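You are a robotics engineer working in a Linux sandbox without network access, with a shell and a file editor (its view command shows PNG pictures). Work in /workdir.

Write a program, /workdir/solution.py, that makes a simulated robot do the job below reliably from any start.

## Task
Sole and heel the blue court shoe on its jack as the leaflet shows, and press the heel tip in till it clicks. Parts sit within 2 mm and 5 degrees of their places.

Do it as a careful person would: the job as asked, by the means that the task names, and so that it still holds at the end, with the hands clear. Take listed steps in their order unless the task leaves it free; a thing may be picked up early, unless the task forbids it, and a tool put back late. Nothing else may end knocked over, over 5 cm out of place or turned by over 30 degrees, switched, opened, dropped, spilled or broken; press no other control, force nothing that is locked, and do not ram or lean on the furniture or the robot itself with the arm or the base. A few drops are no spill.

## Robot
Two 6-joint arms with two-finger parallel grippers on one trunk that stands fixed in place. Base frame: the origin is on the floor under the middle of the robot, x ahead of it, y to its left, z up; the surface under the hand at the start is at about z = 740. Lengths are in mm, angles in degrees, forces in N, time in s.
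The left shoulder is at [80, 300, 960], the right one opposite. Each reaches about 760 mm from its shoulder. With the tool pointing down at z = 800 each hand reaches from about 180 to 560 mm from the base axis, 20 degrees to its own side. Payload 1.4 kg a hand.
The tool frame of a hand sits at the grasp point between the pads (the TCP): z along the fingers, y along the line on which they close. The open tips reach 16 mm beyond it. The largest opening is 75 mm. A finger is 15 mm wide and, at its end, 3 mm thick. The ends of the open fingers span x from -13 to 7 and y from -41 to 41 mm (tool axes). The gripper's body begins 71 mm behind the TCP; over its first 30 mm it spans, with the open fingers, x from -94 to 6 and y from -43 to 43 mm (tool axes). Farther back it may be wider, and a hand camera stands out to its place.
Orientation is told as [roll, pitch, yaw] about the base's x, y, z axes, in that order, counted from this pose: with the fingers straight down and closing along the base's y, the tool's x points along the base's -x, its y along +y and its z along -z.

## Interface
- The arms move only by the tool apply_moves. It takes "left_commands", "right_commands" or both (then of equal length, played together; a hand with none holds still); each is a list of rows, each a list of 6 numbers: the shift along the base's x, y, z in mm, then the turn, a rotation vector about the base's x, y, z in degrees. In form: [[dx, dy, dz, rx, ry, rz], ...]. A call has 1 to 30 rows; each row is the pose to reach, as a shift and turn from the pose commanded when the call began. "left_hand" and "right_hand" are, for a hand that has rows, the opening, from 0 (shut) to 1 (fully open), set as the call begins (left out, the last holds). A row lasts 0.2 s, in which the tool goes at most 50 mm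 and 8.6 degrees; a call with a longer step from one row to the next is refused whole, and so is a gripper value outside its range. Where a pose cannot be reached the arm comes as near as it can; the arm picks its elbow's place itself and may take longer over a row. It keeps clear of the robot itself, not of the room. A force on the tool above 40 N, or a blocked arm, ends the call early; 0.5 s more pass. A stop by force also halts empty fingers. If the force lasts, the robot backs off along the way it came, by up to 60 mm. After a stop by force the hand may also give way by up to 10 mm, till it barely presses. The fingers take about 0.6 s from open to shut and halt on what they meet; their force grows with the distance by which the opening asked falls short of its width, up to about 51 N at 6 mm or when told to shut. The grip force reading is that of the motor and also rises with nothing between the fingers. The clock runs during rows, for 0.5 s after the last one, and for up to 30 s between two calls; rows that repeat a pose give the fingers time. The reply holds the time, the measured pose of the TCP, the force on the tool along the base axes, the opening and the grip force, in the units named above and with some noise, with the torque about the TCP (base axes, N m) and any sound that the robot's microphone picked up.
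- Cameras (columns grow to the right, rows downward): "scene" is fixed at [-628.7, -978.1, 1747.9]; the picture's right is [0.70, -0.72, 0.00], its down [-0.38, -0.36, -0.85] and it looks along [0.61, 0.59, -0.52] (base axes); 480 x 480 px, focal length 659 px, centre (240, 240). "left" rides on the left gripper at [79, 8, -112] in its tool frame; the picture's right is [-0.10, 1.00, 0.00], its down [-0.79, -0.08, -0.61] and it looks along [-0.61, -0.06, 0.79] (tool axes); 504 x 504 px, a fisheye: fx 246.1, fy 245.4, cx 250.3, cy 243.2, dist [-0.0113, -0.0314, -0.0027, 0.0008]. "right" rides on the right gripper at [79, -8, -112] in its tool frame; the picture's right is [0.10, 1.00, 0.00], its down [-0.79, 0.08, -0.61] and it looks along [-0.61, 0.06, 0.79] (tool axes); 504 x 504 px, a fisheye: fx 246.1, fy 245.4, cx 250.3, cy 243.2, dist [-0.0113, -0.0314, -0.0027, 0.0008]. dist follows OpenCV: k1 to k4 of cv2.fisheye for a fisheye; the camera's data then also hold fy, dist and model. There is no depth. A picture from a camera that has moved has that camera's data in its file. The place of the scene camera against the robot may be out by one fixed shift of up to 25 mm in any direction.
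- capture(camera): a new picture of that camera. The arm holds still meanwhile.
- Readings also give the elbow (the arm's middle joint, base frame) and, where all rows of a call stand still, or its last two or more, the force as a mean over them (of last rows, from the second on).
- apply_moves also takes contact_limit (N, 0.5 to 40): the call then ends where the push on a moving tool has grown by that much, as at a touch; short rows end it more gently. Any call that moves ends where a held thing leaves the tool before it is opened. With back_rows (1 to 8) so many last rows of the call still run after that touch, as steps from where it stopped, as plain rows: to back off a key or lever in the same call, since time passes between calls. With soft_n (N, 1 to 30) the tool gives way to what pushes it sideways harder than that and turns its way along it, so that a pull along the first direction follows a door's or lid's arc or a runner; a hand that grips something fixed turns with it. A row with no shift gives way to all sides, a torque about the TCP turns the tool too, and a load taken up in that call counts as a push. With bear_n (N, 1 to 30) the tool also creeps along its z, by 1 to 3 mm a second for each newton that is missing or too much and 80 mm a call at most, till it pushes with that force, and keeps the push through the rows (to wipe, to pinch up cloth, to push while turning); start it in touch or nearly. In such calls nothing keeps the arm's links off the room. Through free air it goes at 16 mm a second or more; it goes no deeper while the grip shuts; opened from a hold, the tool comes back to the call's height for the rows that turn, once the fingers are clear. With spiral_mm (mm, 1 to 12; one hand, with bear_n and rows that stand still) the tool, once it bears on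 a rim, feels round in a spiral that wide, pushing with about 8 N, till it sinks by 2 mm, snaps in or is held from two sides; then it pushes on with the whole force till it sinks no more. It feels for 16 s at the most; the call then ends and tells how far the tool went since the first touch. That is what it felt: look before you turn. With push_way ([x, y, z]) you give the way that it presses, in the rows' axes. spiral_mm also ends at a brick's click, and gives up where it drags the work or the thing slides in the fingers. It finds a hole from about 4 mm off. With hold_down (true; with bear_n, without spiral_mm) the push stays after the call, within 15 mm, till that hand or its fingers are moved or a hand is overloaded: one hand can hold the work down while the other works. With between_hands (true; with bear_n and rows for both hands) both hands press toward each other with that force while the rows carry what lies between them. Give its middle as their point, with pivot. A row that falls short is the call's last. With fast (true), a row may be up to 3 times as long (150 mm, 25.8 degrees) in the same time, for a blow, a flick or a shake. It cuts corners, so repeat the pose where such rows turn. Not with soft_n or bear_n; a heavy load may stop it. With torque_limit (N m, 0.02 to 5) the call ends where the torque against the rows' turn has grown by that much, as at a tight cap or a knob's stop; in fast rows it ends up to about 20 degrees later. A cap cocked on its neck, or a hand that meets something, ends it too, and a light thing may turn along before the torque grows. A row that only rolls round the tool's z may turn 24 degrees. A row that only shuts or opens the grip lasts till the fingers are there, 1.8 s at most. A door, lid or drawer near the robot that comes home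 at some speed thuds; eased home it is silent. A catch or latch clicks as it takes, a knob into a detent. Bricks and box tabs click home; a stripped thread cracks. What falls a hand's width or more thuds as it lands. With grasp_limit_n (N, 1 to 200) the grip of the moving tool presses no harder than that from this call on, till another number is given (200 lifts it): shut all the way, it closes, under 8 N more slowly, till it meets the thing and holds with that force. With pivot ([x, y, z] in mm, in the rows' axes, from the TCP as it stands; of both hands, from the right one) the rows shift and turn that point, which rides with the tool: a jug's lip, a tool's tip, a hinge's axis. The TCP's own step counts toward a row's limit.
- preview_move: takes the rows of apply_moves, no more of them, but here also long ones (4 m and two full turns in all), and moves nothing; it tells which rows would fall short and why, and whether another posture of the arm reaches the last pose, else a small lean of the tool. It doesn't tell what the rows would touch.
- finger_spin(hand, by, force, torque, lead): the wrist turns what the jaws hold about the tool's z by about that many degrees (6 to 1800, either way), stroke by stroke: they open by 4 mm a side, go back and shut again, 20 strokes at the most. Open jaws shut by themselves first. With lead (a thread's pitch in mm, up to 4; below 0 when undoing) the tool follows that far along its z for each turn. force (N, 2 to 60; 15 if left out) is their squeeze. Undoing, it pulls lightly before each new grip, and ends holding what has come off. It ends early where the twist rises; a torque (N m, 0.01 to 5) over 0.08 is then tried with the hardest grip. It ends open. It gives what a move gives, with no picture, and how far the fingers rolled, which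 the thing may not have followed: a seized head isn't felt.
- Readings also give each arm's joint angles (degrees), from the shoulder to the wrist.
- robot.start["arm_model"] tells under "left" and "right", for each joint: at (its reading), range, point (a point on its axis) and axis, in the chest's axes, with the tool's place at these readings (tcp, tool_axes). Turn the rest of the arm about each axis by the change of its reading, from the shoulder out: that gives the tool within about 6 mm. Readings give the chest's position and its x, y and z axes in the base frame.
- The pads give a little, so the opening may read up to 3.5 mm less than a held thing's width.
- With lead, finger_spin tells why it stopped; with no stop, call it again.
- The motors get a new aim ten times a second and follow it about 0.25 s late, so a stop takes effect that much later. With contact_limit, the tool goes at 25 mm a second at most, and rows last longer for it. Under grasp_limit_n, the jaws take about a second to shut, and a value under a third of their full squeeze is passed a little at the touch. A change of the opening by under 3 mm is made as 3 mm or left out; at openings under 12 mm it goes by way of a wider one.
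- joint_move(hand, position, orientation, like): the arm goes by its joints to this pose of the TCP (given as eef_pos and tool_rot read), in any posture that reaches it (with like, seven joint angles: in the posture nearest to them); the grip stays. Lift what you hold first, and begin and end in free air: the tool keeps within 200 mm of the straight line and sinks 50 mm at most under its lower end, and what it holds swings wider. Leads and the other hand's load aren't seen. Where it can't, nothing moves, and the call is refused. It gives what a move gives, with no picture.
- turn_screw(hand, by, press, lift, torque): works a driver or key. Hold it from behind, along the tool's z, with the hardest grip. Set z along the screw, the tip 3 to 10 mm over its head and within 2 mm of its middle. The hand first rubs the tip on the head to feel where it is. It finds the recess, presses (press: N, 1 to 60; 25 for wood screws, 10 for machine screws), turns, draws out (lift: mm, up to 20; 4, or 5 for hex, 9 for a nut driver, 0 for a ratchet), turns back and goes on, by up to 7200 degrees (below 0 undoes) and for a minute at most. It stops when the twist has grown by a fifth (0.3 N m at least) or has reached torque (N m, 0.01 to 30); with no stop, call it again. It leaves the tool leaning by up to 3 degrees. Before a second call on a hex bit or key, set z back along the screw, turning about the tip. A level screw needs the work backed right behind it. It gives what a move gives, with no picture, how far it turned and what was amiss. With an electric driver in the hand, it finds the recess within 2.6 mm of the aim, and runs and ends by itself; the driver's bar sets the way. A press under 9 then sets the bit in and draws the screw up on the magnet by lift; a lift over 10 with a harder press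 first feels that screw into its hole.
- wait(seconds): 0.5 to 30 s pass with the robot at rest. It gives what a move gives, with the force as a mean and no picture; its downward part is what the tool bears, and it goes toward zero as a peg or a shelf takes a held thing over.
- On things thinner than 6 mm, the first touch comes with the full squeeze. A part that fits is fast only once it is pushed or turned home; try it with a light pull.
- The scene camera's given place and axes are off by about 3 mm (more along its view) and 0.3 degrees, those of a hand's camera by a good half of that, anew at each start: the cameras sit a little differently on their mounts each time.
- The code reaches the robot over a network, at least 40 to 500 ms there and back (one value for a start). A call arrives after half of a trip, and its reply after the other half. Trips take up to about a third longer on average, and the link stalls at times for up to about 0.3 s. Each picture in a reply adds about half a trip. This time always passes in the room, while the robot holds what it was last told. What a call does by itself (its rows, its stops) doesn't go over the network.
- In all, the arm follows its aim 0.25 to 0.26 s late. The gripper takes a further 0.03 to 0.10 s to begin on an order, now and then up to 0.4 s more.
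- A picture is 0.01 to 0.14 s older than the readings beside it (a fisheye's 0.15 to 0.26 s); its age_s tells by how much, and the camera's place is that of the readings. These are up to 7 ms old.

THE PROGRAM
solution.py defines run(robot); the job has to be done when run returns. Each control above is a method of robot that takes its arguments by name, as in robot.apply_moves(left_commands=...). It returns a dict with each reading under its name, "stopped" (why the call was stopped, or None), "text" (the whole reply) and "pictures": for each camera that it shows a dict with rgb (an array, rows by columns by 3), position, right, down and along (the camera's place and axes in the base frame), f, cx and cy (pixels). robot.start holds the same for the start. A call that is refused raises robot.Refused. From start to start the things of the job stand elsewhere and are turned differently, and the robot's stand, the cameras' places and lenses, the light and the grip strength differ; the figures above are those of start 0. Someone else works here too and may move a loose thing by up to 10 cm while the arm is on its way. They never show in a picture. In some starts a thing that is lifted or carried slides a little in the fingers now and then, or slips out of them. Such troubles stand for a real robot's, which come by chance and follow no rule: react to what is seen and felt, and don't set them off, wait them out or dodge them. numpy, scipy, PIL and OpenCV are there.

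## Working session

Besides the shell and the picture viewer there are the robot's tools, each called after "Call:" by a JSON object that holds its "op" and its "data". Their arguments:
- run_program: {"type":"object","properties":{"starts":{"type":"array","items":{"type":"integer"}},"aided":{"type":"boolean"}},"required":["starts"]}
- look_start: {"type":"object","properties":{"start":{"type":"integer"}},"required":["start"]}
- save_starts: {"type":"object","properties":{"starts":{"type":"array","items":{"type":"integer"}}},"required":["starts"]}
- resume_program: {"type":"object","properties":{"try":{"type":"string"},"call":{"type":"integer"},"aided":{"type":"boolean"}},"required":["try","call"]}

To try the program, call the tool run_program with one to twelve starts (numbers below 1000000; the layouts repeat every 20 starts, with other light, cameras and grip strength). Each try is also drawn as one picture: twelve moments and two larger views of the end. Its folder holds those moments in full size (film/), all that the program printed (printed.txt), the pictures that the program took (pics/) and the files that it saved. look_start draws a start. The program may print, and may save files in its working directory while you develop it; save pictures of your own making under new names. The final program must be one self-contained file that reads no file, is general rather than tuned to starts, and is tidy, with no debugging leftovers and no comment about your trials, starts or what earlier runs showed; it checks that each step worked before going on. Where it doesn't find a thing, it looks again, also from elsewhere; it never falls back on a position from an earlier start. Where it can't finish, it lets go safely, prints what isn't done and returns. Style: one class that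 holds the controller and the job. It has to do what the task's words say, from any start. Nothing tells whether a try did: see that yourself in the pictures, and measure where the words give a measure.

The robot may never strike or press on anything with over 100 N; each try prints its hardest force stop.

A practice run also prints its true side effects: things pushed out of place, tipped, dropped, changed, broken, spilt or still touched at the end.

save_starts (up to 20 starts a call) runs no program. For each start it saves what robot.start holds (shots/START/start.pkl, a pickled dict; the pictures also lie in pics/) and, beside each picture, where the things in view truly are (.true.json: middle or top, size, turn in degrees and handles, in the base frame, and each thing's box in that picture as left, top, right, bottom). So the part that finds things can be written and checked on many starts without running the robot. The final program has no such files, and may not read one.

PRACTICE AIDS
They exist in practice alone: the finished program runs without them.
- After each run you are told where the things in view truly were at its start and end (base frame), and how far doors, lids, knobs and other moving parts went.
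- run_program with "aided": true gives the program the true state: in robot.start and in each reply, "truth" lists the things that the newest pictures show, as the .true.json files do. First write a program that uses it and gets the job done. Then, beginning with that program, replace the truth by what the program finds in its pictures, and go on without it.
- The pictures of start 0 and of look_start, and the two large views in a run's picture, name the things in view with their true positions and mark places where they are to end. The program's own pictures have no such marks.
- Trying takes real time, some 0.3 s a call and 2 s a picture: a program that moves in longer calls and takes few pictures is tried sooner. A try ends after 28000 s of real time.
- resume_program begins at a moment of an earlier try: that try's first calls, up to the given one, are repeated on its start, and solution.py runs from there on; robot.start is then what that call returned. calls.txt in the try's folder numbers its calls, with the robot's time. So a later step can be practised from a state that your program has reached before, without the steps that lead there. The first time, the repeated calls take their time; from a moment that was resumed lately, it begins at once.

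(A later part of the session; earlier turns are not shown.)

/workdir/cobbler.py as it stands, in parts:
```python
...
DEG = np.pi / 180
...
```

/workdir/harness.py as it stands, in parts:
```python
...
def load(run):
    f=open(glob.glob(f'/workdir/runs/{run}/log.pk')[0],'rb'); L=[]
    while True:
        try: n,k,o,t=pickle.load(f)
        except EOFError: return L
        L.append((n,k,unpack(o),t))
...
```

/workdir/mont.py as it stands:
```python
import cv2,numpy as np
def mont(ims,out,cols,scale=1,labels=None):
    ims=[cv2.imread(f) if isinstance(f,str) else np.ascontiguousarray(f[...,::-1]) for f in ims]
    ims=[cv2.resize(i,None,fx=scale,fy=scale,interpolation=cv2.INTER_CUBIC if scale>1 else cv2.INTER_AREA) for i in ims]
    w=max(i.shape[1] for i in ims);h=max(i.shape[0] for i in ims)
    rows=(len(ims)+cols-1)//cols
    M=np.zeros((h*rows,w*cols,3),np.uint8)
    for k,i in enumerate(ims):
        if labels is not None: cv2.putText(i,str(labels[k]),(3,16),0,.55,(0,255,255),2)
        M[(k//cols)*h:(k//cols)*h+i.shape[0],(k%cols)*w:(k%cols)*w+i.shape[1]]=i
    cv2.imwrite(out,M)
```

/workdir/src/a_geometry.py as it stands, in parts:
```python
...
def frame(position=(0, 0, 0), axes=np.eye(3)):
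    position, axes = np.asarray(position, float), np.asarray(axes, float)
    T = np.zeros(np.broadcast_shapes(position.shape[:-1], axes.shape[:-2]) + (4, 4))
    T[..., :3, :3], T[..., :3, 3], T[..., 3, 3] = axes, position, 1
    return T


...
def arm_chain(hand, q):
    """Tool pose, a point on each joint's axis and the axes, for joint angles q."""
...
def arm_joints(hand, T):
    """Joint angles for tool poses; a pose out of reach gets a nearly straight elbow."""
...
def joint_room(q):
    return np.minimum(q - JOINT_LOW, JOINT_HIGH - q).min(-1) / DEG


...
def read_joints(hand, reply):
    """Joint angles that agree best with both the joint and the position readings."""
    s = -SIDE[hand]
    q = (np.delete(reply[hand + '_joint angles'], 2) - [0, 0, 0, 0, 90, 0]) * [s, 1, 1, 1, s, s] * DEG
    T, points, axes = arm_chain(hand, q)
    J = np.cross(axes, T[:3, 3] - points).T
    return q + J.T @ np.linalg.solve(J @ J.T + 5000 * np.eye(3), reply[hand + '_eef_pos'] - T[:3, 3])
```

```bash
cd /workdir && cat src/a_geometry.py src/b_b_shapes.py; cat tr.sh; cat tracing.py; ls runs | tail -20
```

```text
from contextlib import suppress
from functools import partial
from itertools import product
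from types import SimpleNamespace as Record

import cv2
import numpy as np
from scipy.spatial.transform import Rotation

DEG = np.pi / 180
X, Y, Z = np.eye(3)


# ---------------------------------------------------------------- rigid poses (4 x 4, also in stacks)

def unit(v):
    return v / (np.linalg.norm(v, axis=-1, keepdims=True) + 1e-12)


def skew(v):
    return np.cross(np.eye(3), np.asarray(v, float)[..., None, :])


def frame(position=(0, 0, 0), axes=np.eye(3)):
    position, axes = np.asarray(position, float), np.asarray(axes, float)
    T = np.zeros(np.broadcast_shapes(position.shape[:-1], axes.shape[:-2]) + (4, 4))
    T[..., :3, :3], T[..., :3, 3], T[..., 3, 3] = axes, position, 1
    return T


def turn(axis, degrees):
    a, K = np.asarray(degrees, float)[..., None, None] * DEG, skew(axis)
    return frame(axes=np.eye(3) + np.sin(a) * K + (1 - np.cos(a)) * K @ K)


def inverse(T):
    R = np.swapaxes(T[..., :3, :3], -1, -2)
    return frame(-(R @ T[..., :3, 3:])[..., 0], R)


def carry(T, points):
    points = np.asarray(points, float)
    moved = np.atleast_2d(points) @ np.swapaxes(T[..., :3, :3], -1, -2) + T[..., None, :3, 3]
    return moved[..., 0, :] if points.ndim == 1 else moved


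def screw(twist):
    """The pose that a twist (shift, then rotation vector) leads to."""
    K, a = skew(twist[3:]), np.linalg.norm(twist[3:]) + 1e-9
    b, c = .5 * np.sinc(a / 2 / np.pi) ** 2, 1 / 6 - a * a / 120
    return frame((np.eye(3) + b * K + c * K @ K) @ twist[:3], np.eye(3) + np.sinc(a / np.pi) * K + b * K @ K)


def adjoint(T):
    R = T[:3, :3]
    return np.block([[R, skew(T[:3, 3]) @ R], [np.zeros((3, 3)), R]])


def rotation_vector(T):
    return Rotation.from_matrix(T[..., :3, :3]).as_rotvec() / DEG


def twist_of(T):
    return np.r_[T[:3, 3], rotation_vector(T) * DEG]


def tilt(T):
    return np.arccos(np.clip(T[..., 2, 2], -1, 1)) / DEG


def heading(T):
    return np.arctan2(T[..., 1, 0] - T[..., 0, 1], T[..., 0, 0] + T[..., 1, 1]) / DEG


def spread(shift, degrees):
    return np.r_[np.broadcast_to(shift, 3), np.broadcast_to(degrees, 3) * DEG]


# ---------------------------------------------------------------- the arms

SIDE = {'left': 1, 'right': -1}
OTHER = {'left': 'right', 'right': 'left'}
DOWN = turn(Y, 180)
LINKS = np.array([20, 264, 252.24, 74])
ELBOW_BEND = 13.76 * DEG
FLANGE = np.array([44, 0, 166.3])
JOINT_LOW = np.array([-100, -60, 30, -85, -82, -114]) * DEG
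JOINT_HIGH = np.array([100, 112, 163, 86, 82, 114]) * DEG
JOINT_SPARE = np.array([9, 5, 11, 1.5, 5, 3.5]) * DEG  # how far a move may go beyond these limits of a plan


def arm_chain(hand, q):
    """Tool pose, a point on each joint's axis and the axes, for joint angles q."""
    q1, q2, q3, q4, q5, q6 = np.moveaxis(q, -1, 0)
    swing = turn(Z, q1 / DEG)
    out, across = swing[..., :3, 0], swing[..., :3, 1]
    points = [np.array([60, 300 * SIDE[hand], 960]) + 0 * out]
    for length, a in zip(LINKS, (np.pi / 2 + 0 * q1, q2, q2 + q3 - ELBOW_BEND, q2 + q3 + q4)):
        points.append(points[-1] + length * (np.sin(a)[..., None] * out + np.cos(a)[..., None] * Z))
    wrist = swing @ turn(Y, (q2 + q3 + q4) / DEG - 180)
    T = wrist @ turn(X, -q5 / DEG) @ turn(Z, -q6 / DEG) @ DOWN
    T[..., :3, 3] = points[-1] + T[..., :3, :3] @ FLANGE
    axes = [Z + 0 * out, across, across, across, -wrist[..., :3, 0], T[..., :3, 2]]
    return T, np.stack(points + points[-1:], -2), np.stack(axes, -2)


def arm_joints(hand, T):
    """Joint angles for tool poses; a pose out of reach gets a nearly straight elbow."""
    w = T[..., :3, 3] - T[..., :3, :3] @ FLANGE - [60, 300 * SIDE[hand], 960]
    q1 = np.arctan2(w[..., 1], w[..., 0])
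    M = turn(Z, -q1 / DEG) @ T @ DOWN
    pitch = np.arctan2(M[..., 0, 2], M[..., 2, 2]) + np.pi
    r = np.hypot(w[..., 0], w[..., 1]) - LINKS[0] - LINKS[3] * np.sin(pitch)
    z = w[..., 2] - LINKS[3] * np.cos(pitch)
    a, b = LINKS[1:3]
    bend = np.arccos(np.clip((r * r + z * z - a * a - b * b) / (2 * a * b), -1, .995))
    q2 = np.arctan2(r, z) - np.arctan2(b * np.sin(bend), a + b * np.cos(bend))
    q3 = bend + ELBOW_BEND
    q5, q6 = np.arcsin(np.clip(M[..., 1, 2], -1, 1)), np.arctan2(-M[..., 1, 0], M[..., 1, 1])
    return np.stack([q1, q2, q3, pitch - q2 - q3, q5, q6], -1)


def joint_room(q):
    return np.minimum(q - JOINT_LOW, JOINT_HIGH - q).min(-1) / DEG


def joint_twists(points, axes):
    return np.c_[np.cross(points, axes), axes].T


def gravity_torques(T, points, axes):
    masses = ((points[1:3].mean(0), 1.4, 1), (points[2:4].mean(0), 1, 2), (points[4], .5, 3),
              (carry(T, [-44, 0, -110]), 1, 5))
    return sum((np.cross(c - points, -9.81e-3 * m * Z) * axes).sum(1) * (np.arange(6) <= k) for c, m, k in masses)


def read_joints(hand, reply):
    """Joint angles that agree best with both the joint and the position readings."""
    s = -SIDE[hand]
    q = (np.delete(reply[hand + '_joint angles'], 2) - [0, 0, 0, 0, 90, 0]) * [s, 1, 1, 1, s, s] * DEG
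    T, points, axes = arm_chain(hand, q)
    J = np.cross(axes, T[:3, 3] - points).T
    return q + J.T @ np.linalg.solve(J @ J.T + 5000 * np.eye(3), reply[hand + '_eef_pos'] - T[:3, 3])
FACES = {'shank': (0, 2.5), 'cork': (0, 2.5), 'sole': (2.5, 6.5), 'tread': (6.5, 10), 'heel': (6.5, 38.3),
         'plate': (38.3, 41.3), 'tip': (41.8, 49.7)}  # under and upper side; the first four lie on the arch
PARTS = list(FACES)
PLAIN, BOLD, MARK = range(3)
FINGER = np.array([  # z, near x, far x, then y of the four corners beyond half the opening
    (-58, 7.2, -67.9, 3.2, 25.7, 20, 4.2), (-11.4, 6, -29.6, .7, 7.6, 7, .8), (15.3, 6.2, -5.4, 0, 2.7, 2.6, -.1)])


def arch(x):
    return np.interp(x, ARCH[:2], [ARCH[2], 0.])


def ring(outline, z, arched=False):
    if not arched:
        return np.c_[outline, np.full(len(outline), z)]
    corners = []
    for a, b in zip(outline, np.roll(outline, -1, 0)):
        bends = sorted((x for x in ARCH[:2] if (a[0] - x) * (b[0] - x) < 0), key=lambda x: abs(x - a[0]))
        corners += [a] + [a + (b - a) * (x - a[0]) / (b[0] - a[0]) for x in bends]
    return np.c_[corners, z + arch(np.array(corners)[:, 0])]


def circle(x, y, radius):
    a = np.arange(12) * 30 * DEG
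    return np.c_[x + radius * np.cos(a), y + radius * np.sin(a)]


def rectangle(a, b):
    return np.array([(a, b), (-a, b), (-a, -b), (a, -b)], float)


def dee(front, middle, back, half, front_half, power, inset=0):
    a, front, back, half, front_half = np.arange(-90, 91, 15) * DEG, front + inset, back - inset, half - inset, front_half - inset
    curve = np.c_[middle + (back - middle) * np.abs(np.cos(a)) ** power, half * np.sign(a) * np.abs(np.sin(a)) ** power]
    return np.r_[[(front, -front_half)], curve, [(front, front_half)]]


def upward(corners):
    step = np.roll(corners, -1, 0) - corners
    return unit(Z - X * (step[:, 2] / (step[:, 0] + 1e-9))[:, None])


def solid(rings, weights, kind=BOLD):
    """Edges (ends, normals of both faces, weight, kind) and triangles of a body through rings, bottom first."""
    a = np.array(rings)
    b, n = np.roll(a, -1, 1), a.shape[1]
    sides = unit(np.cross(b[:-1] + b[1:] - a[:-1] - a[1:], a[1:] + b[1:] - a[:-1] - b[:-1]))
    faces = np.r_[[-upward(a[0])], sides, [upward(a[-1])]]
    edges = [np.c_[a[k], b[k], faces[k], faces[k + 1], [(w, kind)] * n] for k, w in enumerate(weights)]
    edges += [np.c_[a[k], a[k + 1], np.roll(s, 1, 0), s, [(weights[k + 1], kind)] * n] for k, s in enumerate(sides)]
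    quads = [(a[k], b[k], b[k + 1], a[k + 1]) for k in range(len(sides))]
    for k in (0, -1):
        spine = a[k, :, 1].mean() * Y
        quads.append((a[k], b[k], b[k] * [1, 0, 1] + spine, a[k] * [1, 0, 1] + spine))
    return np.vstack(edges), np.vstack([np.stack([q[0], q[k], q[k + 1]], 1) for q in quads for k in (1, 2)])


def marking(corners, weight=1., side=1):
    """A line on a face that looks up (side 1) or down (side -1); counter-clockwise round what counts as the thing."""
    normal, corners = side * upward(corners[::side]), corners[::side]
    return np.c_[corners, np.roll(corners, -1, 0), normal, normal, [(weight, MARK)] * len(corners)], np.zeros((0, 3, 3))


def mesh(pieces):
    """Points along the edges of these pieces, and the triangles that hide what is behind them."""
    edges, triangles = (np.vstack(x) for x in zip(*pieces))
    edges = edges[edges[:, 12] > 0]
    length = np.linalg.norm(edges[:, 3:6] - edges[:, :3], axis=1)
    count = np.maximum(1, np.round(length / 1.71)).astype(int)
    i = np.repeat(np.arange(len(edges)), count)
    share = (np.arange(len(i)) - (np.cumsum(count) - count)[i] + .5) / count[i]
    start, end, first, second, (weight, kind) = *edges[i, :12].reshape(-1, 4, 3).swapaxes(0, 1), edges[i, 12:].T
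    along, points = unit(end - start), start + (end - start) * share[:, None]
    area = np.linalg.norm(np.cross(triangles[:, 1] - triangles[:, 0], triangles[:, 2] - triangles[:, 0]), axis=1)
    return Record(points=points, along=along, normals=np.array([first, second]), weight=weight, kind=kind,
                  outward=np.where((kind == MARK)[:, None], np.cross(along, first), first + second),
                  sharp=((first * second).sum(1) < .8) | (kind == MARK), length=(length / count)[i],
                  triangles=triangles[area > .05], middle=(points.min(0) + points.max(0)) / 2)


def holes(name, outlines, arched):
    return [marking(ring(outline, z, arched)[::-1], 1.5, side)
            for outline in outlines for z, side in zip(FACES[name], (-1, 1))]


def shape(name):
    slot, eyes = rectangle(*HOLES[1:]), [circle(x, y, HOLES[0]) for x, y, _ in PINS]
    flat = {'shank': (SHANK, [eyes[2], slot]), 'cork': (CORK, eyes[:2]), 'sole': (SOLE, eyes + [slot]),
            'tread': (TREAD, eyes[:2]), 'plate': (dee(*HEEL[-1]), [slot])}
    if name in flat:
        (border, cuts), arched, sides = flat[name], name != 'plate', 1 if name == 'sole' else .3
        rings = [ring(border, z, arched) for z in FACES[name]]
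        faces = [marking(corners, 1 - sides, side) for corners, side in zip(rings, (-1, 1))]
        return mesh([solid(rings, (sides, sides))] + faces + holes(name, cuts, arched))
    if name == 'heel':
        rings = [ring(dee(*section), z) for section, z in zip(HEEL, np.linspace(*FACES[name], len(HEEL)))]
        return mesh([solid(rings, [1] * len(rings))] + holes(name, [slot], False))
    if name == 'tip':
        (radius, length, point), (z, top) = TIP_PIN, FACES[name]
        pin = [ring(circle(0, 0, r), z - depth) for r, depth in ((.6, length), (radius, length - point), (radius, 0))]
        rings = [ring(dee(*HEEL[-1], inset), h) for inset, h in ((0, z), (0, top - TIP_BEVEL), (TIP_BEVEL, top))]
        return mesh([solid(rings, (1, 1, 1)), solid(pin, (1, 2, 2), PLAIN)])
    if name == 'holder':
        z = FACES['tip'][0]
        return mesh([solid([ring(rectangle(*HOLDER[:2]), h) for h in (z - HOLDER[2], z)], (.3, 1)),
                     marking(ring(circle(0, 0, HOLDER[3]), z)[::-1], 2)])
    a, b, top_a, top_b, chamfer, top, bore = POST
    post = [ring(rectangle(a, b), 0.), ring(rectangle(a, b), chamfer), ring(rectangle(top_a, top_b), top)]
    pins = [solid([ring(circle(x, y, r), z) for r, z in ((PIN[0], arch(x)), (PIN[0], end - PIN[2]), (PIN[1], end))],
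                  (.3, 1, 1), PLAIN) for x, y, end in PINS]
    rim = solid([ring(UPPER, z, True) for z in (RIM[0] - 2, RIM[0])], (0, .5), PLAIN)[0]
    last = solid([ring(UPPER, z, True) for z in (-50, 0)], (0, 0))[1]
    return mesh(pins + [solid(post, (.3, 1, 1), PLAIN), marking(ring(circle(0, 0, bore), top)[::-1], 1.5),
                        marking(ring(INSOLE, 0, True)), (rim, last)])


def finger_rings(opening, side):
    z, near, far, *y = FINGER.T
    rings = np.stack([np.c_[x, side * (w + opening / 2), z] for x, w in zip((near, near, far, far), y)], 1)
    return rings if side > 0 else rings[:, ::-1]


def finger_mesh(opening):
    return mesh([solid(finger_rings(opening, side), (1, 1, 1)) for side in (1, -1)])


def core_of(name):
    """The middle of a thing, the tip's pin not counted."""
    return np.r_[MESH[name].middle[:2], np.mean(FACES[name])] if name == 'tip' else MESH[name].middle


def size_of(name):
    return np.ptp(MESH[name].points[:, 0])


MESH = {name: shape(name) for name in PARTS + ['shoe', 'holder']}
#!/bin/bash
# tr.sh RUN from to [grep -v pattern]
awk -v a=$2 -v b=$3 '$1>=a && $1<=b' runs/$1/trace.txt | grep -vE "${4:-XXXX}" | sed -E 's/ [a-z]{3}! [0-9.]+\/[0-9]+//g; s/ \| in / in /; s/\.0 / /g; s/\.0\]/]/g; s/-0([] ])/0\1/g; s/  +/ /g' | cut -c1-170
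"""dev only: a Cobbler that logs what it does to trace.txt and pickles estimates"""
from replay import *
import traceback
def f(a,d=1): return '['+' '.join(('%.'+str(d)+'f')%x for x in np.ravel(a))+']'
def where(k,T): return '%s t%.0f h%.0f'%(f(carry(T,core_of(k)),0),tilt(T),heading(T))
class Traced(Cobbler):
    def __init__(s,r):
        super().__init__(r); s.opened(); s.cur=None; s.tr={}
    def opened(s): s.out=open('trace.txt','w'); s.est=open('est.pk','wb'); s.t0=time.time()
    def say(s,*a): print(s.robot.n,*a,file=s.out,flush=True)
    def __getstate__(s): return {k:v for k,v in vars(s).items() if k not in('robot','out','est','lens','views')}
    def checkpoint(s): pickle.dump(s.__getstate__(),open(f'state{s.robot.n}.pk','wb'))
    def status(s):
        k=s.cur
        if k not in s.poses: return ''
        if k in s.holder_of:
            T=inverse(s.grip)@inverse(s.poses[k]) if hasattr(s,'grip') else np.eye(4); o='in %s %s'%(f(carry(T,13*Z)-13*Z),f(rotation_vector(T),0))
        else: o='at '+where(k,s.pose(k))
        if np.abs(s.offsets(k)[:,:2]).max()<25: o+=' off %s r%s'%(f(s.offsets(k)),f(rotation_vector(inverse(s.pose('shoe'))@s.pose(k))))
        return o
    def observe(s,view,hand,name,loose=False):
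        v=super().observe(view,hand,name,loose)
        if (v.points>12 and (not v.good or name in('shoe',s.cur))) or loose: s.fits.append('%s%s %.2f/%d'%(name[:3],'' if v.good else '!',v.quality,v.points))
        return v
    def look(s,hand,loose=None):
        t=time.process_time(); s.fits=[]; r=super().look(hand,loose); tr=truths(s.robot.last).get(s.cur)
        s.say(' look',hand[0],' '.join(s.fits),'|',s.status(),'| T %s t%.0f h%.0f'%(f(tr['centre']),tr.get('tilt',0),tr['yaw']%360-180) if tr else '')
        v=s.views[-1]; pickle.dump((s.robot.n,hand,v.pose,{k:s.pose(k) for k in [*s.poses,*SIDE]},v.balls,dict(s.opening),dict(s.q),dict(s.lag),s.state.copy(),s.cur),s.est); s.est.flush()
        return r
    def note(s,o):
        super().note(o); x=[l for l in o['text'].split('\n') if not l.startswith(('clock','left','right','chest','stops so far')) and l]
        if x: s.say('  REPLY',[y[:90] for y in x])
    def glide(s,hand,goal,way=Z):
        super().glide(hand,goal,way); s.say('  glide',hand[0],f(s.pose(hand)[:3,3]-goal[:3,3]))
    def slide(s,hand,goal,step=6):
        a=s.pose(hand); super().slide(hand,goal,step); s.say('  slide',hand[0],f(goal[:3,3]-a[:3,3]),'miss',f(s.pose(hand)[:3,3]-goal[:3,3]),'F',f(s.reply[hand+'_wrist_force'],0))
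    def try_travel(s,hand,goal,opening=None):
        t=time.process_time(); r=super().try_travel(hand,goal,opening); s.say(' travel',hand[0],f(goal[:3,3],0),'miss '+f(s.pose(hand)[:3,3]-goal[:3,3],0) if r else 'NO WAY','%.1fs'%(time.process_time()-t)); return r
    def set_fingers(s,hand,o):
        super().set_fingers(hand,o); s.say(' fingers',hand[0],'%.1f ->'%o,s.opening[hand],s.reply[hand+'_finger_force'])
    def identify(s,name,spots,square=False,hints=()):
        t=time.process_time(); r=super().identify(name,spots,square,hints); s.say(' identify',name,r and 'score %.2f/%d at %s'%(r.score,r.points,where(name,r.pose)),'%.1fs'%(time.process_time()-t)); return r
    def pick(s,name,hand,grip,width):
        s.grip=grip; s.say('PICK',name,hand,'way',f(grip[:3,2],2),'close',f(grip[:3,1],2),'at',f(carry(grip,13*Z),0),'width %.1f'%width); return super().pick(name,hand,grip,width)
    def fit(s,name,base,seat): s.say('FIT',name,base); return super().fit(name,base,seat)
    def send(s,hand,aims,opening=None):
        r=super().send(hand,aims,opening)
        if getattr(s,'pressing',0): s.say('   push',f(s.pose(hand)[:3,3]),'F',f(s.reply[hand+'_wrist_force'],0),s.opening[hand])
        return r
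    def anchor(s,hand):
        a=s.pose(hand); t=s.reply['clock']; super().anchor(hand); s.say(' anchor',hand[0],f(s.pose(hand)[:3,3]-a[:3,3]),hand in s.adrift,'%.1fs'%(s.reply['clock']-t))
    def press(s,hand):
        s.say('PRESS',hand); s.pressing=1
        try: return super().press(hand)
        finally: s.pressing=0
    def advance(s,name):
        s.checkpoint(); s.say('ADVANCE',name)
        try: return super().advance(name)
        except (RuntimeError,s.robot.Refused) as e: s.say('MISHAP',e); raise
    def mount(s,name): s.cur=name; s.checkpoint(); s.say('MOUNT',name,'clock',s.reply['clock'],'real %.0f'%(time.time()-s.t0)); return super().mount(name)
def announce(n):
    def g(s,*a,**k):
        s.say(n.upper(),*[x for x in a if isinstance(x,str)]); return getattr(Cobbler,n)(s,*a,**k)
    setattr(Traced,n,g)
for n in ('set_down','put_aside','find','confirm','find_in_hand','retreat','clear_hands','release','thread'): announce(n)
def guarded(c,job):
    try: job()
    except Overtime: print('dev cap'); c.say('OVERTIME')
    except Exception: t=traceback.format_exc(); c.say(t); print(t[-300:])
    c.say('END clock',c.reply['clock'],'real %.0f'%(time.time()-c.t0))
def resumed(robot,run,n):
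    c=Traced.__new__(Traced); c.__dict__.update(pickle.load(open(f'/workdir/runs/{run}/state{n}.pk','rb'))); c.robot=Logged(robot); c.robot.n=n
    c.opened(); c.views=[]; c.lens=prepare(unpack(pickle.load(open(f'/workdir/runs/{run}/log.pk','rb'))[2])['pictures']['left']) if 0 else prepare(pickle.load(open('/workdir/shots/0/start.pkl','rb'))['pictures']['left']); return c
014_start1
014_start17
014_start2
015_start0
015_start17
015_start4
016_start4
017_start4
018_start41
018_start42
018_start43
018_start44
018_start45
018_start48
018_start49
018_start51
018_start54
018_start55
018_start56
018_start58
```

```bash
cd /workdir && grep -nE "travel l|anchor l|REPLY" runs/018_start56/trace.txt | cut -c1-170 | awk -F: '{print $2 $3 $4}' | sed -n '1,200p' | awk '$1>300' | head -60
```

```text
340  travel l [340 300 970] miss [11 -19 28] 0.4s
348  travel l [340 300 970] miss [11 -19 28] 0.0s
363  travel l [340 300 970] miss [10 -19 27] 0.0s
367  travel l [453 92 939] miss [13 -18 31] 0.0s
387  travel l [340 300 970] miss [119 -234 -12] 0.4s
395  travel l [340 300 970] miss [120 -234 -11] 0.0s
408  travel l [340 300 970] miss [120 -234 -11] 0.0s
441  travel l [427 -133 820] miss [42 197 143] 0.5s
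443  travel l [283 -92 923] miss [188 155 41] 0.6s
447  travel l [340 300 970] miss [186 154 25] 0.0s
451  travel l [433 -124 905] miss [294 482 153] 0.5s
468  travel l [265 -103 872] NO WAY 1.6s
469  travel l [282 -94 889] miss [416 481 225] 1.9s
470  travel l [260 -112 926] NO WAY 1.6s
470  travel l [254 -123 913] NO WAY 1.6s
470  travel l [296 -87 906] NO WAY 1.6s
473  travel l [340 300 970] miss [360 87 141] 0.0s
491  travel l [285 -83 896] miss [415 469 216] 1.2s
494  travel l [289 -96 894] miss [410 481 198] 1.9s
498  travel l [340 300 970] miss [362 91 152] 0.0s
503  travel l [268 -108 894] miss [440 502 207] 1.5s
525  travel l [282 -118 867] miss [429 511 232] 1.5s
527  travel l [286 -95 938] miss [423 486 167] 1.3s
531  travel l [340 300 970] miss [370 92 134] 0.0s
534  travel l [260 -117 860] NO WAY 1.6s
535  travel l [415 -125 890] miss [288 513 233] 0.4s
550  travel l [244 -118 899] NO WAY 1.5s
551  travel l [294 -86 889] miss [413 477 218] 1.2s
553  travel l [276 -108 882] miss [436 505 232] 1.6s
557  travel l [340 300 970] miss [370 97 149] 0.0s
561  travel l [427 -96 873] miss [283 491 245] 0.5s
580  travel l [238 -119 906] miss [357 499 142] 1.8s
582  travel l [252 -124 919] miss [330 526 260] 1.7s
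586  travel l [340 300 970] miss [243 102 209] 0.0s
590  travel l [423 -142 842] miss [258 466 362] 0.5s
605  travel l [264 -89 916] miss [419 412 288] 1.2s
607  travel l [406 -103 950] miss [277 425 256] 0.0s
611  travel l [340 300 970] miss [341 22 239] 0.0s
614  travel l [263 -114 858] NO WAY 1.5s
615  travel l [322 -90 917] miss [363 412 281] 1.1s
635  travel l [269 -121 882] miss [413 442 324] 1.3s
637  travel l [275 -117 882] miss [408 437 324] 1.8s
641  travel l [340 300 970] miss [342 20 237] 0.0s
661  travel l [271 -109 903] miss [419 431 285] 1.5s
663  travel l [272 -97 910] miss [413 417 288] 1.5s
667  travel l [340 300 970] miss [344 21 232] 0.0s
671  travel l [303 -95 919] miss [382 413 281] 1.0s
690  travel l [302 -93 890] NO WAY 1.9s
691  travel l [418 -83 910] miss [268 400 290] 0.0s
693  travel l [296 -99 892] miss [393 417 301] 1.5s
697  travel l [340 300 970] miss [349 19 224] 0.0s
700  travel l [278 -113 893] NO WAY 2.0s
702  travel l [287 -105 867] miss [403 425 271] 2.8s
718  travel l [268 -86 910] miss [410 406 291] 1.2s
719  travel l [285 -106 927] NO WAY 1.6s
720  travel l [264 -100 885] miss [424 420 313] 1.4s
724  travel l [340 300 970] miss [352 22 218] 0.0s
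727  travel l [294 -103 882] NO WAY 2.8s
729  travel l [290 -103 913] miss [372 418 216] 1.5s
745  travel l [305 -87 922] miss [385 408 266] 0.6s
```

```bash
cd /workdir && cat harness.py replay.py wrapper.py build.py; for r in runs/018_*; do echo $r; grep -E "travel" $r/trace.txt | grep miss | sed -E 's/.*travel (.) \[([^]]*)\] miss \[([^]]*)\].*/\3/' | awk '{d=sqrt($1*$1+$2*$2+$3*$3); if(d>15) n++; if (d>m) m=d} END{print NR, n, m}'; done
```

```text
"""dev only: logging proxy, fake robot, log loading"""
import os; os.environ['OMP_NUM_THREADS']='1'; os.environ['OPENBLAS_NUM_THREADS']='1'
import pickle,sys,time,glob,numpy as np,cv2
np.set_printoptions(suppress=True,precision=2,linewidth=200)
def pack(o):
    if 'pictures' not in o or not o['pictures']: return o
    return {**o,'pictures':{k:{**p,'rgb':cv2.imencode('.png',p['rgb'],[cv2.IMWRITE_PNG_COMPRESSION,1])[1]} for k,p in o['pictures'].items()}}
def unpack(o):
    if 'pictures' not in o or not o['pictures']: return o
    return {**o,'pictures':{k:{**p,'rgb':cv2.imdecode(p['rgb'],1)} for k,p in o['pictures'].items()}}
class Overtime(BaseException): pass
class Logged:
    limit=3600
    def __init__(s,r):
        s.r=r; s.start=r.start; s.Refused=r.Refused; s.f=open('log.pk','wb'); s.n=0; s.tag=''; s.t0=time.time(); s.put('start',{},r.start)
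    def put(s,n,k,o): pickle.dump((n,k,pack(o),s.tag),s.f); s.f.flush()
    def __getattr__(s,n):
        def f(**k):
            if time.time()-s.t0>s.limit: raise Overtime
            o=s.last=getattr(s.r,n)(**k); s.n+=1; s.put(n,k,o); return o
        return f
def load(run):
    f=open(glob.glob(f'/workdir/runs/{run}/log.pk')[0],'rb'); L=[]
    while True:
        try: n,k,o,t=pickle.load(f)
        except EOFError: return L
        L.append((n,k,unpack(o),t))
class Fake:
    """ideal kinematic robot that checks rows"""
    class Refused(Exception): pass
    def __init__(s,n):
        import cobbler as c; s.c=c; s.start=pickle.load(open(f'/workdir/shots/{n}/start.pkl','rb')); s.o=dict(s.start); s.clock=0
        s.T={h:c.arm_chain(h,c.read_joints(h,s.start))[0] for h in c.SIDE}
        import json; s.truth=[t for k in ('scene','left','right') for t in json.load(open(f'/workdir/shots/{n}/pics/000_{k}.true.json'))['things']]; s.start['truth']=s.truth
    def apply_moves(s,**k):
        c=s.c; s.o=dict(s.o,pictures={})
        for h in c.SIDE:
            if h+'_commands' not in k: continue
            r=np.array(k[h+'_commands']); assert 1<=len(r)<=30; s.clock+=.2*len(r)+.7
            T=c.frame(s.T[h][:3,3]+r[:,:3],c.Rotation.from_rotvec(r[:,3:],degrees=True).as_matrix()@s.T[h][:3,:3]); A=np.r_[[s.T[h]],T]
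            assert np.linalg.norm(np.diff(A[:,:3,3],axis=0),axis=1).max()<50 and np.linalg.norm(c.rotation_vector(A[1:]@c.inverse(A[:-1])),axis=1).max()<8.6
            s.T[h]=T[-1]; q=c.arm_joints(h,T); assert c.joint_room(q).min()>-2,q/c.DEG; g=-c.SIDE[h]
            s.o[h+'_eef_pos']=T[-1,:3,3]; s.o[h+'_joint angles']=np.insert(q[-1]/c.DEG*[g,1,1,1,g,g]+[0,0,0,0,90,0],2,0)
            if h+'_hand' in k: s.o[h+'_opening']=75*k[h+'_hand']
        s.o['clock']=s.clock; return s.o
    def joint_move(s,**k): return s.o
    def wait(s,seconds): s.clock+=seconds; return s.o
    def capture(s,camera): s.clock+=1; return {'pictures':{camera:s.start['pictures'][camera]},'truth':s.truth}
"""dev only: feed a log to the estimator"""
from harness import *
from cobbler import *
import cobbler as cb
from mont import mont
NAMES={'steel shank':'shank','leather sole':'sole','cork filler':'cork','rubber tread':'tread','block heel':'heel','heel plate':'plate','heel tip':'tip','unsoled court shoe':'shoe'}
def truths(o): return {NAMES.get(t['name'],t['name']):t for t in o.get('truth',[])}
def steps(L,c):
    """yields (i,hand,picture,truth,tag) for captures, keeps c's readings and aims"""
    for i,(n,k,o,t) in enumerate(L):
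        if n=='apply_moves':
            for h in SIDE:
                if h+'_commands' in k:
                    r=np.array(k[h+'_commands'][-1]); T=arm_chain(h,c.aim[h])[0]
                    c.aim[h]=arm_joints(h,frame(T[:3,3]+r[:3],Rotation.from_rotvec(r[3:],degrees=True).as_matrix()@T[:3,:3]))
        if 'left_eef_pos' in o and n!='start': c.note(o)
        if n in('capture','start'):
            for h,p in o['pictures'].items():
                if h!='scene': yield i,h,p,truths(o),t
def overlay(view,rgb,items,size=None,n=400,g=.7):
    """items: (name,mesh,pose); crop round the first one; upright"""
    E=[outline(view,*it) for it in items]; u=E[0].pixels if len(E[0].pixels) else np.array([[250,150.]])
    m=(u.min(0)+u.max(0))/2; s=size or max(np.ptp(u,axis=0).max()*1.25,60); k=n/s
    A=np.array([[-k,0,n/2+k*m[0]],[0,-k,n/2+k*m[1]]]); im=cv2.warpAffine((255*(rgb/255.)**g).astype(np.uint8),A,(n,n),flags=cv2.INTER_CUBIC)
    for e,col in zip(E,[(255,0,0),(0,255,0),(0,255,255),(255,0,255),(255,255,0)]*3):
        for x,y in (e.pixels@A[:,:2].T+A[:,2]+.5).astype(int):
            if 0<=x<n and 0<=y<n: im[y,x:x+1+(k>3)]=col
    return im
import sys; sys.path.insert(0,'/workdir')
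from tracing import *
def run(robot):
    c=Traced(Logged(robot)); guarded(c,c.work)
import glob
open('/workdir/cobbler.py','w').write(''.join(open(f).read() for f in sorted(glob.glob('/workdir/src/[a-z]_*.py'))))
runs/018_start41
149  9.21954
runs/018_start42
70 1 15.0333
runs/018_start43
61  12.9615
runs/018_start44
72  10.198
runs/018_start45
66  10.9545
runs/018_start48
69  12.4097
runs/018_start49
62  10.0499
runs/018_start51
47  8.06226
runs/018_start54
67  11.8322
runs/018_start55
61  9.16515
runs/018_start56
124 56 706.389
runs/018_start58
71 1 15.4272
```

```bash
cd /workdir && grep -E "travel l|anchor l|REPLY|MOUNT" runs/018_start56/trace.txt | cut -c1-150 | awk '$1>150 && $1<342'; ./tr.sh 018_start56 367 390 "look|glide"
```

```text
152   REPLY ['stopped in row 5 (left hand): the held thing left the tool; the commanded pose is now the ']
154  anchor l [0.3 0.2 0.0] False 0.8s
155  travel l [472 117 869] miss [1 -3 7] 0.0s
157  travel l [414 125 871] miss [1 1 -4] 0.0s
159  travel l [456 173 862] miss [0 -2 5] 0.0s
161  travel l [442 152 888] miss [-0 2 3] 0.0s
163  travel l [448 171 856] miss [-3 -2 3] 0.0s
165  travel l [394 141 886] miss [1 2 -2] 0.0s
168  travel l [480 117 820] miss [1 1 4] 0.0s
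183  travel l [487 17 928] miss [1 3 0] 0.7s
220 MOUNT tread clock 302.4 real 1072
221  travel l [340 300 970] miss [-2 -0 -2] 0.3s
238  travel l [303 92 922] miss [2 4 0] 0.5s
259 MOUNT heel clock 357.0 real 1282
260  travel l [340 300 970] miss [-3 -4 -1] 0.0s
277  travel l [435 70 944] miss [2 3 3] 0.0s
297 MOUNT plate clock 409.4 real 1451
299  travel l [402 -178 812] miss [1 -1 6] 0.5s
340  travel l [340 300 970] miss [11 -19 28] 0.4s
367 travel l [453 92 939] miss [13 -18 31] 0.0s
370 slide r [1.4 1.8 1.5] miss [-1.3 -0.6 -6.5] F [3 2 0]
372 THREAD plate
377 slide r [0.5 0.2 -7.3] miss [0 -0.2 1.4] F [0 1 2]
380 slide r [-0.2 -0.2 -1.6] miss [0.2 0.3 1.6] F [1 2 3]
382 RELEASE plate
383 fingers r 45.5 -> 45.5 0.0
384 slide r [0 0 35] miss [1.8 -0.2 -1.9] F [-2 -3 -1]
386 ADVANCE plate
386 MOUNT tip clock 562.3 real 1817
386 RETREAT
386 FIND tip
386 CONFIRM tip
387 travel l [340 300 970] miss [119 -234 -12] 0.4s
388 travel r [424 -273 784] miss [2 1 0] 0.4s
390 travel r [418 -199 806] miss [-1 -2 -7] 0.5s
```

```bash
cd /workdir && cat > /tmp/q1.py <<'E'
import sys; sys.path.insert(0,'/workdir')
from replay import *
run=sys.argv[1]; h=sys.argv[2]; a,b=int(sys.argv[3]),int(sys.argv[4])
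f=open(f'/workdir/runs/{run}/log.pk','rb'); L=[]
while True:
    try: L.append(pickle.load(f))
    except EOFError: break
aim=read_joints(h,L[0][2]); T=arm_chain(h,aim)[0]
for i,(n,k,o,t) in enumerate(L):
    if n=='joint_move' and k['hand']==h: aim=read_joints(h,L[i-1][2] if 'left_eef_pos' in L[i-1][2] else o); T=arm_chain(h,aim)[0]
    if n=='apply_moves' and h+'_commands' in k:
        R=np.array(k[h+'_commands']); r=R[-1]
        TT=frame(T[:3,3]+R[:,:3],Rotation.from_rotvec(R[:,3:],degrees=True).as_matrix()@T[:3,:3]); qq=arm_joints(h,TT)
        T=TT[-1]
        q=read_joints(h,o)
        if a<=i<=b: print(i,len(R),'aim',(qq[-1]/DEG).round(1),'q-aim',((q-qq[-1])/DEG).round(1),'dp',(o[h+'_eef_pos']-T[:3,3]).round(0),'room %.1f'%joint_room(qq).min(),o['stopped'],[l[:100] for l in o['text'].split('\n') if not l.startswith(('clock','left','right','chest','stops so far')) and l])
        if o['stopped']: T=arm_chain(h,q)[0]
E
python3 /tmp/q1.py 018_start56 left 200 460 | cut -c1-220
```

```text
200 5 aim [-34.6  50.6  48.4  61.1 -12.1 -35.2] q-aim [-0.   0.6  0.5 -0.4 -0.3  0.2] dp [-1.  1. -8.] room 16.9 None []
203 4 aim [-34.8  50.3  52.9  56.8 -12.6 -34.5] q-aim [-0.   0.8 -0.7  0.6  0.  -0.1] dp [-1.  0. -4.] room 20.6 None []
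206 9 aim [-34.7  51.5  53.9  55.8 -12.1 -34.5] q-aim [-0.1 -0.6 -0.2  0.2 -0.4 -0.1] dp [ 1. -1.  6.] room 21.1 None []
207 9 aim [-34.6  51.7  53.8  55.9 -12.1 -34.6] q-aim [-0.1 -0.7  0.4 -0.4 -0.3 -0.1] dp [ 0. -1.  5.] room 21.0 None []
208 9 aim [-34.6  51.8  53.6  56.1 -12.2 -34.6] q-aim [-0.2 -0.9  1.1 -1.  -0.4 -0.3] dp [ 0. -1.  3.] room 20.8 None []
211 4 aim [-34.8  52.   54.9  54.7 -12.4 -34.6] q-aim [-0.1 -0.5  0.1  0.  -0.2 -0.1] dp [ 0. -0.  4.] room 24.6 None []
214 3 aim [-34.8  52.2  55.8  53.7 -12.5 -34.9] q-aim [ 0.  -0.6 -0.6  0.4 -0.1  0.1] dp [ 2. -1.  8.] room 25.3 None []
217 2 aim [-34.8  52.2  55.8  53.7 -12.5 -34.9] q-aim [-0.  -0.7 -0.2  0.2 -0.1  0.1] dp [ 1. -0.  7.] room 25.8 None []
218 6 aim [-34.7  52.3  46.9  62.2 -12.5 -34.6] q-aim [-0.1 -0.6  0.5 -0.4 -0.2 -0.1] dp [-0. -1.  3.] room 16.9 None []
221 14 aim [ -0.2  -6.7 112.9  51.9  -1.8  -1.6] q-aim [-0.1  0.1  0.2  0.3 -0.3 -0.3] dp [-2.  0. -1.] room 21.0 None []
238 10 aim [-29.7 -20.5 151.7  -8.6  17.3 -12.1] q-aim [ 0.6 -0.  -0.5  1.1 -0.1  0.4] dp [ 2.  3. -0.] room 11.3 None []
260 9 aim [ -0.4  -6.7 112.8  52.   -1.7  -1.6] q-aim [-0.5 -0.7  0.8 -0.3  0.  -0.2] dp [-2. -3. -0.] room 16.2 None []
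277 11 aim [-18.9   7.5 134.  -30.9  35.7   2. ] q-aim [ 0.3 -0.4 -0.3  0.4 -0.2 -0.3] dp [2. 2. 3.] room 29.0 None []
299 14 aim [-62.6  52.5  77.7   6.7 -40.3 -54. ] q-aim [ 0.2 -0.7  0.   0.2  0.5  0.3] dp [ 1. -0.  6.] room 35.6 None []
301 12 aim [-57.5  78.5  20.2  65.1 -23.  -57.5] q-aim [ -4.7 -25.6  54.7 -55.6 -16.4   3.8] dp [ 11. -22.  37.] room -10.5 None []
303 2 aim [-57.5  78.5  20.2  65.1 -23.  -57.5] q-aim [ -4.7 -25.4  53.9 -54.6 -16.2   3.7] dp [ 12. -22.  38.] room -9.8 None []
304 9 aim [-55.5  81.9  19.5  65.5 -20.8 -59.4] q-aim [ -5.5 -26.1  54.2 -52.8 -17.9   1.2] dp [  9. -23.  40.] room -10.5 None []
306 9 aim [-55.6  82.9  19.5  64.6 -20.8 -59.3] q-aim [ -5.4 -26.1  54.4 -53.3 -17.7   1.4] dp [ 10. -23.  40.] room -10.5 None []
307 9 aim [-55.6  82.9  19.5  64.6 -20.8 -59.3] q-aim [ -5.4 -26.   54.6 -53.1 -17.5   1.1] dp [  8. -22.  37.] room -10.5 None []
308 9 aim [-55.6  82.9  19.5  64.6 -20.8 -59.1] q-aim [ -5.4 -26.1  54.6 -53.4 -17.4   1.2] dp [  9. -23.  39.] room -10.5 None []
309 9 aim [-55.6  82.9  19.5  64.6 -20.8 -59.1] q-aim [ -5.4 -26.2  54.8 -53.6 -17.5   1.3] dp [ 10. -23.  39.] room -10.5 None []
310 9 aim [-55.6  82.9  19.5  64.6 -20.8 -59.1] q-aim [ -5.4 -26.2  54.5 -52.9 -17.7   1.1] dp [  9. -22.  39.] room -10.5 None []
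311 9 aim [-55.6  82.9  19.5  64.6 -20.8 -59. ] q-aim [ -5.4 -26.1  54.6 -53.  -17.6   1. ] dp [  9. -21.  37.] room -10.5 None []
312 9 aim [-55.6  82.9  19.5  64.6 -20.8 -59. ] q-aim [ -5.4 -26.1  54.7 -53.1 -17.6   1.1] dp [  8. -22.  37.] room -10.5 None []
313 9 aim [-55.6  82.9  19.5  64.6 -20.8 -58.9] q-aim [ -5.3 -26.2  54.8 -53.5 -17.4   1.1] dp [  9. -23.  39.] room -10.5 None []
314 9 aim [-55.6  82.9  19.5  64.6 -20.8 -58.9] q-aim [ -5.4 -26.1  54.5 -53.3 -17.5   1.1] dp [ 10. -23.  39.] room -10.5 None []
315 9 aim [-55.6  82.9  19.5  64.6 -20.8 -58.9] q-aim [ -5.3 -25.9  54.2 -52.9 -17.6   1.1] dp [ 10. -23.  39.] room -10.5 None []
317 9 aim [-55.5  82.9  19.5  64.7 -20.6 -58.9] q-aim [ -5.4 -26.1  54.2 -52.8 -17.7   1.1] dp [ 10. -23.  39.] room -10.5 None []
318 9 aim [-55.5  82.9  19.5  64.7 -20.6 -58.8] q-aim [ -5.4 -26.1  54.8 -53.5 -17.5   1.2] dp [  9. -22.  37.] room -10.5 None []
319 9 aim [-55.5  82.9  19.5  64.7 -20.6 -58.9] q-aim [ -5.4 -26.3  54.6 -53.1 -17.4   1.2] dp [  9. -23.  40.] room -10.5 None []
320 9 aim [-55.5  82.9  19.5  64.7 -20.6 -58.9] q-aim [ -5.4 -26.   54.5 -52.8 -17.7   1.3] dp [  9. -21.  37.] room -10.5 None []
321 9 aim [-55.5  82.9  19.5  64.7 -20.6 -58.9] q-aim [ -5.3 -26.2  54.7 -53.  -17.5   1.1] dp [  9. -21.  38.] room -10.5 None []
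322 9 aim [-55.5  82.9  19.5  64.7 -20.6 -58.9] q-aim [ -5.3 -26.2  54.6 -53.  -17.3   1.1] dp [  9. -22.  38.] room -10.5 None []
323 9 aim [-55.5  82.9  19.5  64.7 -20.6 -58.9] q-aim [ -5.3 -26.1  54.9 -53.5 -17.5   1.1] dp [  9. -22.  37.] room -10.5 None []
324 9 aim [-55.5  82.9  19.5  64.7 -20.6 -58.8] q-aim [ -5.3 -26.3  55.  -53.3 -17.5   1. ] dp [  9. -21.  37.] room -10.5 None []
325 9 aim [-55.5  82.9  19.5  64.7 -20.6 -58.8] q-aim [ -5.3 -26.2  54.7 -53.2 -17.3   1.2] dp [ 10. -22.  38.] room -10.5 None []
326 9 aim [-55.5  82.9  19.5  64.7 -20.6 -58.9] q-aim [ -5.3 -26.2  54.9 -53.6 -17.5   1.2] dp [ 10. -22.  38.] room -10.5 None []
328 9 aim [-55.5  82.9  19.5  64.8 -20.5 -58.8] q-aim [ -5.3 -26.   54.6 -53.2 -17.6   1.2] dp [ 10. -22.  37.] room -10.5 None []
329 9 aim [-55.5  82.9  19.5  64.7 -20.5 -58.8] q-aim [ -5.4 -26.1  54.6 -53.3 -17.5   1.1] dp [ 10. -23.  38.] room -10.5 None []
330 9 aim [-55.5  82.9  19.5  64.7 -20.5 -58.8] q-aim [ -5.4 -26.4  55.  -53.6 -17.7   1.1] dp [ 10. -22.  40.] room -10.5 None []
331 9 aim [-55.5  82.9  19.5  64.7 -20.5 -58.8] q-aim [ -5.3 -26.5  55.2 -53.7 -17.5   1. ] dp [ 10. -22.  39.] room -10.5 None []
332 9 aim [-55.5  82.9  19.5  64.7 -20.5 -58.8] q-aim [ -5.4 -26.2  54.7 -53.4 -17.6   1.3] dp [ 10. -22.  38.] room -10.5 None []
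333 9 aim [-55.5  82.9  19.5  64.7 -20.5 -58.8] q-aim [ -5.4 -26.2  54.8 -53.5 -17.5   1.1] dp [  9. -23.  39.] room -10.5 None []
334 9 aim [-55.5  82.9  19.5  64.7 -20.5 -58.8] q-aim [ -5.3 -26.4  54.7 -53.  -17.5   1.1] dp [  9. -22.  40.] room -10.5 None []
335 9 aim [-55.5  82.9  19.5  64.7 -20.5 -58.8] q-aim [ -5.3 -26.1  54.9 -53.6 -17.1   1.1] dp [  9. -22.  36.] room -10.5 None []
336 9 aim [-55.5  82.9  19.5  64.7 -20.5 -58.8] q-aim [ -5.3 -26.2  54.3 -53.  -17.5   1.2] dp [ 10. -23.  40.] room -10.5 None []
337 9 aim [-55.5  82.9  19.5  64.7 -20.5 -58.8] q-aim [ -5.3 -26.2  54.8 -53.2 -17.7   1.1] dp [ 10. -21.  38.] room -10.5 None []
339 10 aim [-60.   49.6  76.2  16.3 -37.6 -56.7] q-aim [ -4.2   1.   17.8 -52.3 -14.5  15.4] dp [ 10. -22.  26.] room 3.0 None []
340 21 aim [ -0.1  -6.6 112.7  52.   -1.8  -1.5] q-aim [  3.9 -20.   17.8 -23.6  12.6  -5.5] dp [ 11. -20.  32.] room 34.0 None []
348 2 aim [ -0.3  -6.5 112.7  52.   -1.8  -1.5] q-aim [  4.1 -20.1  17.8 -23.6  12.5  -5.5] dp [ 11. -19.  32.] room 34.0 None []
363 2 aim [ -0.3  -6.6 112.7  52.   -1.8  -1.5] q-aim [  4.1 -20.2  18.  -23.6  12.6  -5.5] dp [ 10. -19.  31.] room 34.0 None []
367 11 aim [-22.9   4.6 138.5 -34.8  17.9  17.7] q-aim [  7.3  14.7   1.8 -41.8  22.6 -18.9] dp [ 10. -17.  32.] room 24.5 None []
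387 17 aim [ -0.3  -6.6 112.7  52.   -1.8  -1.6] q-aim [ -15.2   32.4   27.6 -139.4   42.9  -13.5] dp [ 110. -236.   -3.] room 23.2 None []
395 2 aim [ -0.1  -6.7 112.7  52.1  -1.8  -1.5] q-aim [ -15.4   32.5   27.5 -139.4   42.9  -13.5] dp [ 111. -237.   -2.] room 33.9 None []
408 2 aim [ -0.1  -6.7 112.7  52.1  -1.8  -1.5] q-aim [ -15.3   32.5   27.5 -139.5   42.9  -13.7] dp [ 111. -237.   -2.] room 33.9 None []
441 24 aim [-41.1  66.4  43.1  47.1  20.6 -44.8] q-aim [  25.5  -39.2   94.7 -134.7   20.4   29.5] dp [ 37. 204. 147.] room 13.1 None []
443 22 aim [-55.2   7.7 137.7 -37.   11.4 -11.5] q-aim [ 39.6  19.5  -0.6 -50.4  29.9  -3.8] dp [187. 158.  38.] room 20.5 None []
447 13 aim [ -0.3  -6.7 112.7  52.1  -1.8  -1.5] q-aim [ 20.9  23.  -20.1 -30.3  14.2  22. ] dp [185. 154.  30.] room 27.4 None []
451 20 aim [ -39.9   60.3   36.2   69.4   16.6 -108.1] q-aim [ 47.6  -0.9 -16.6 -35.1  -8.1  94.4] dp [297. 487. 157.] room 5.9 None []
```

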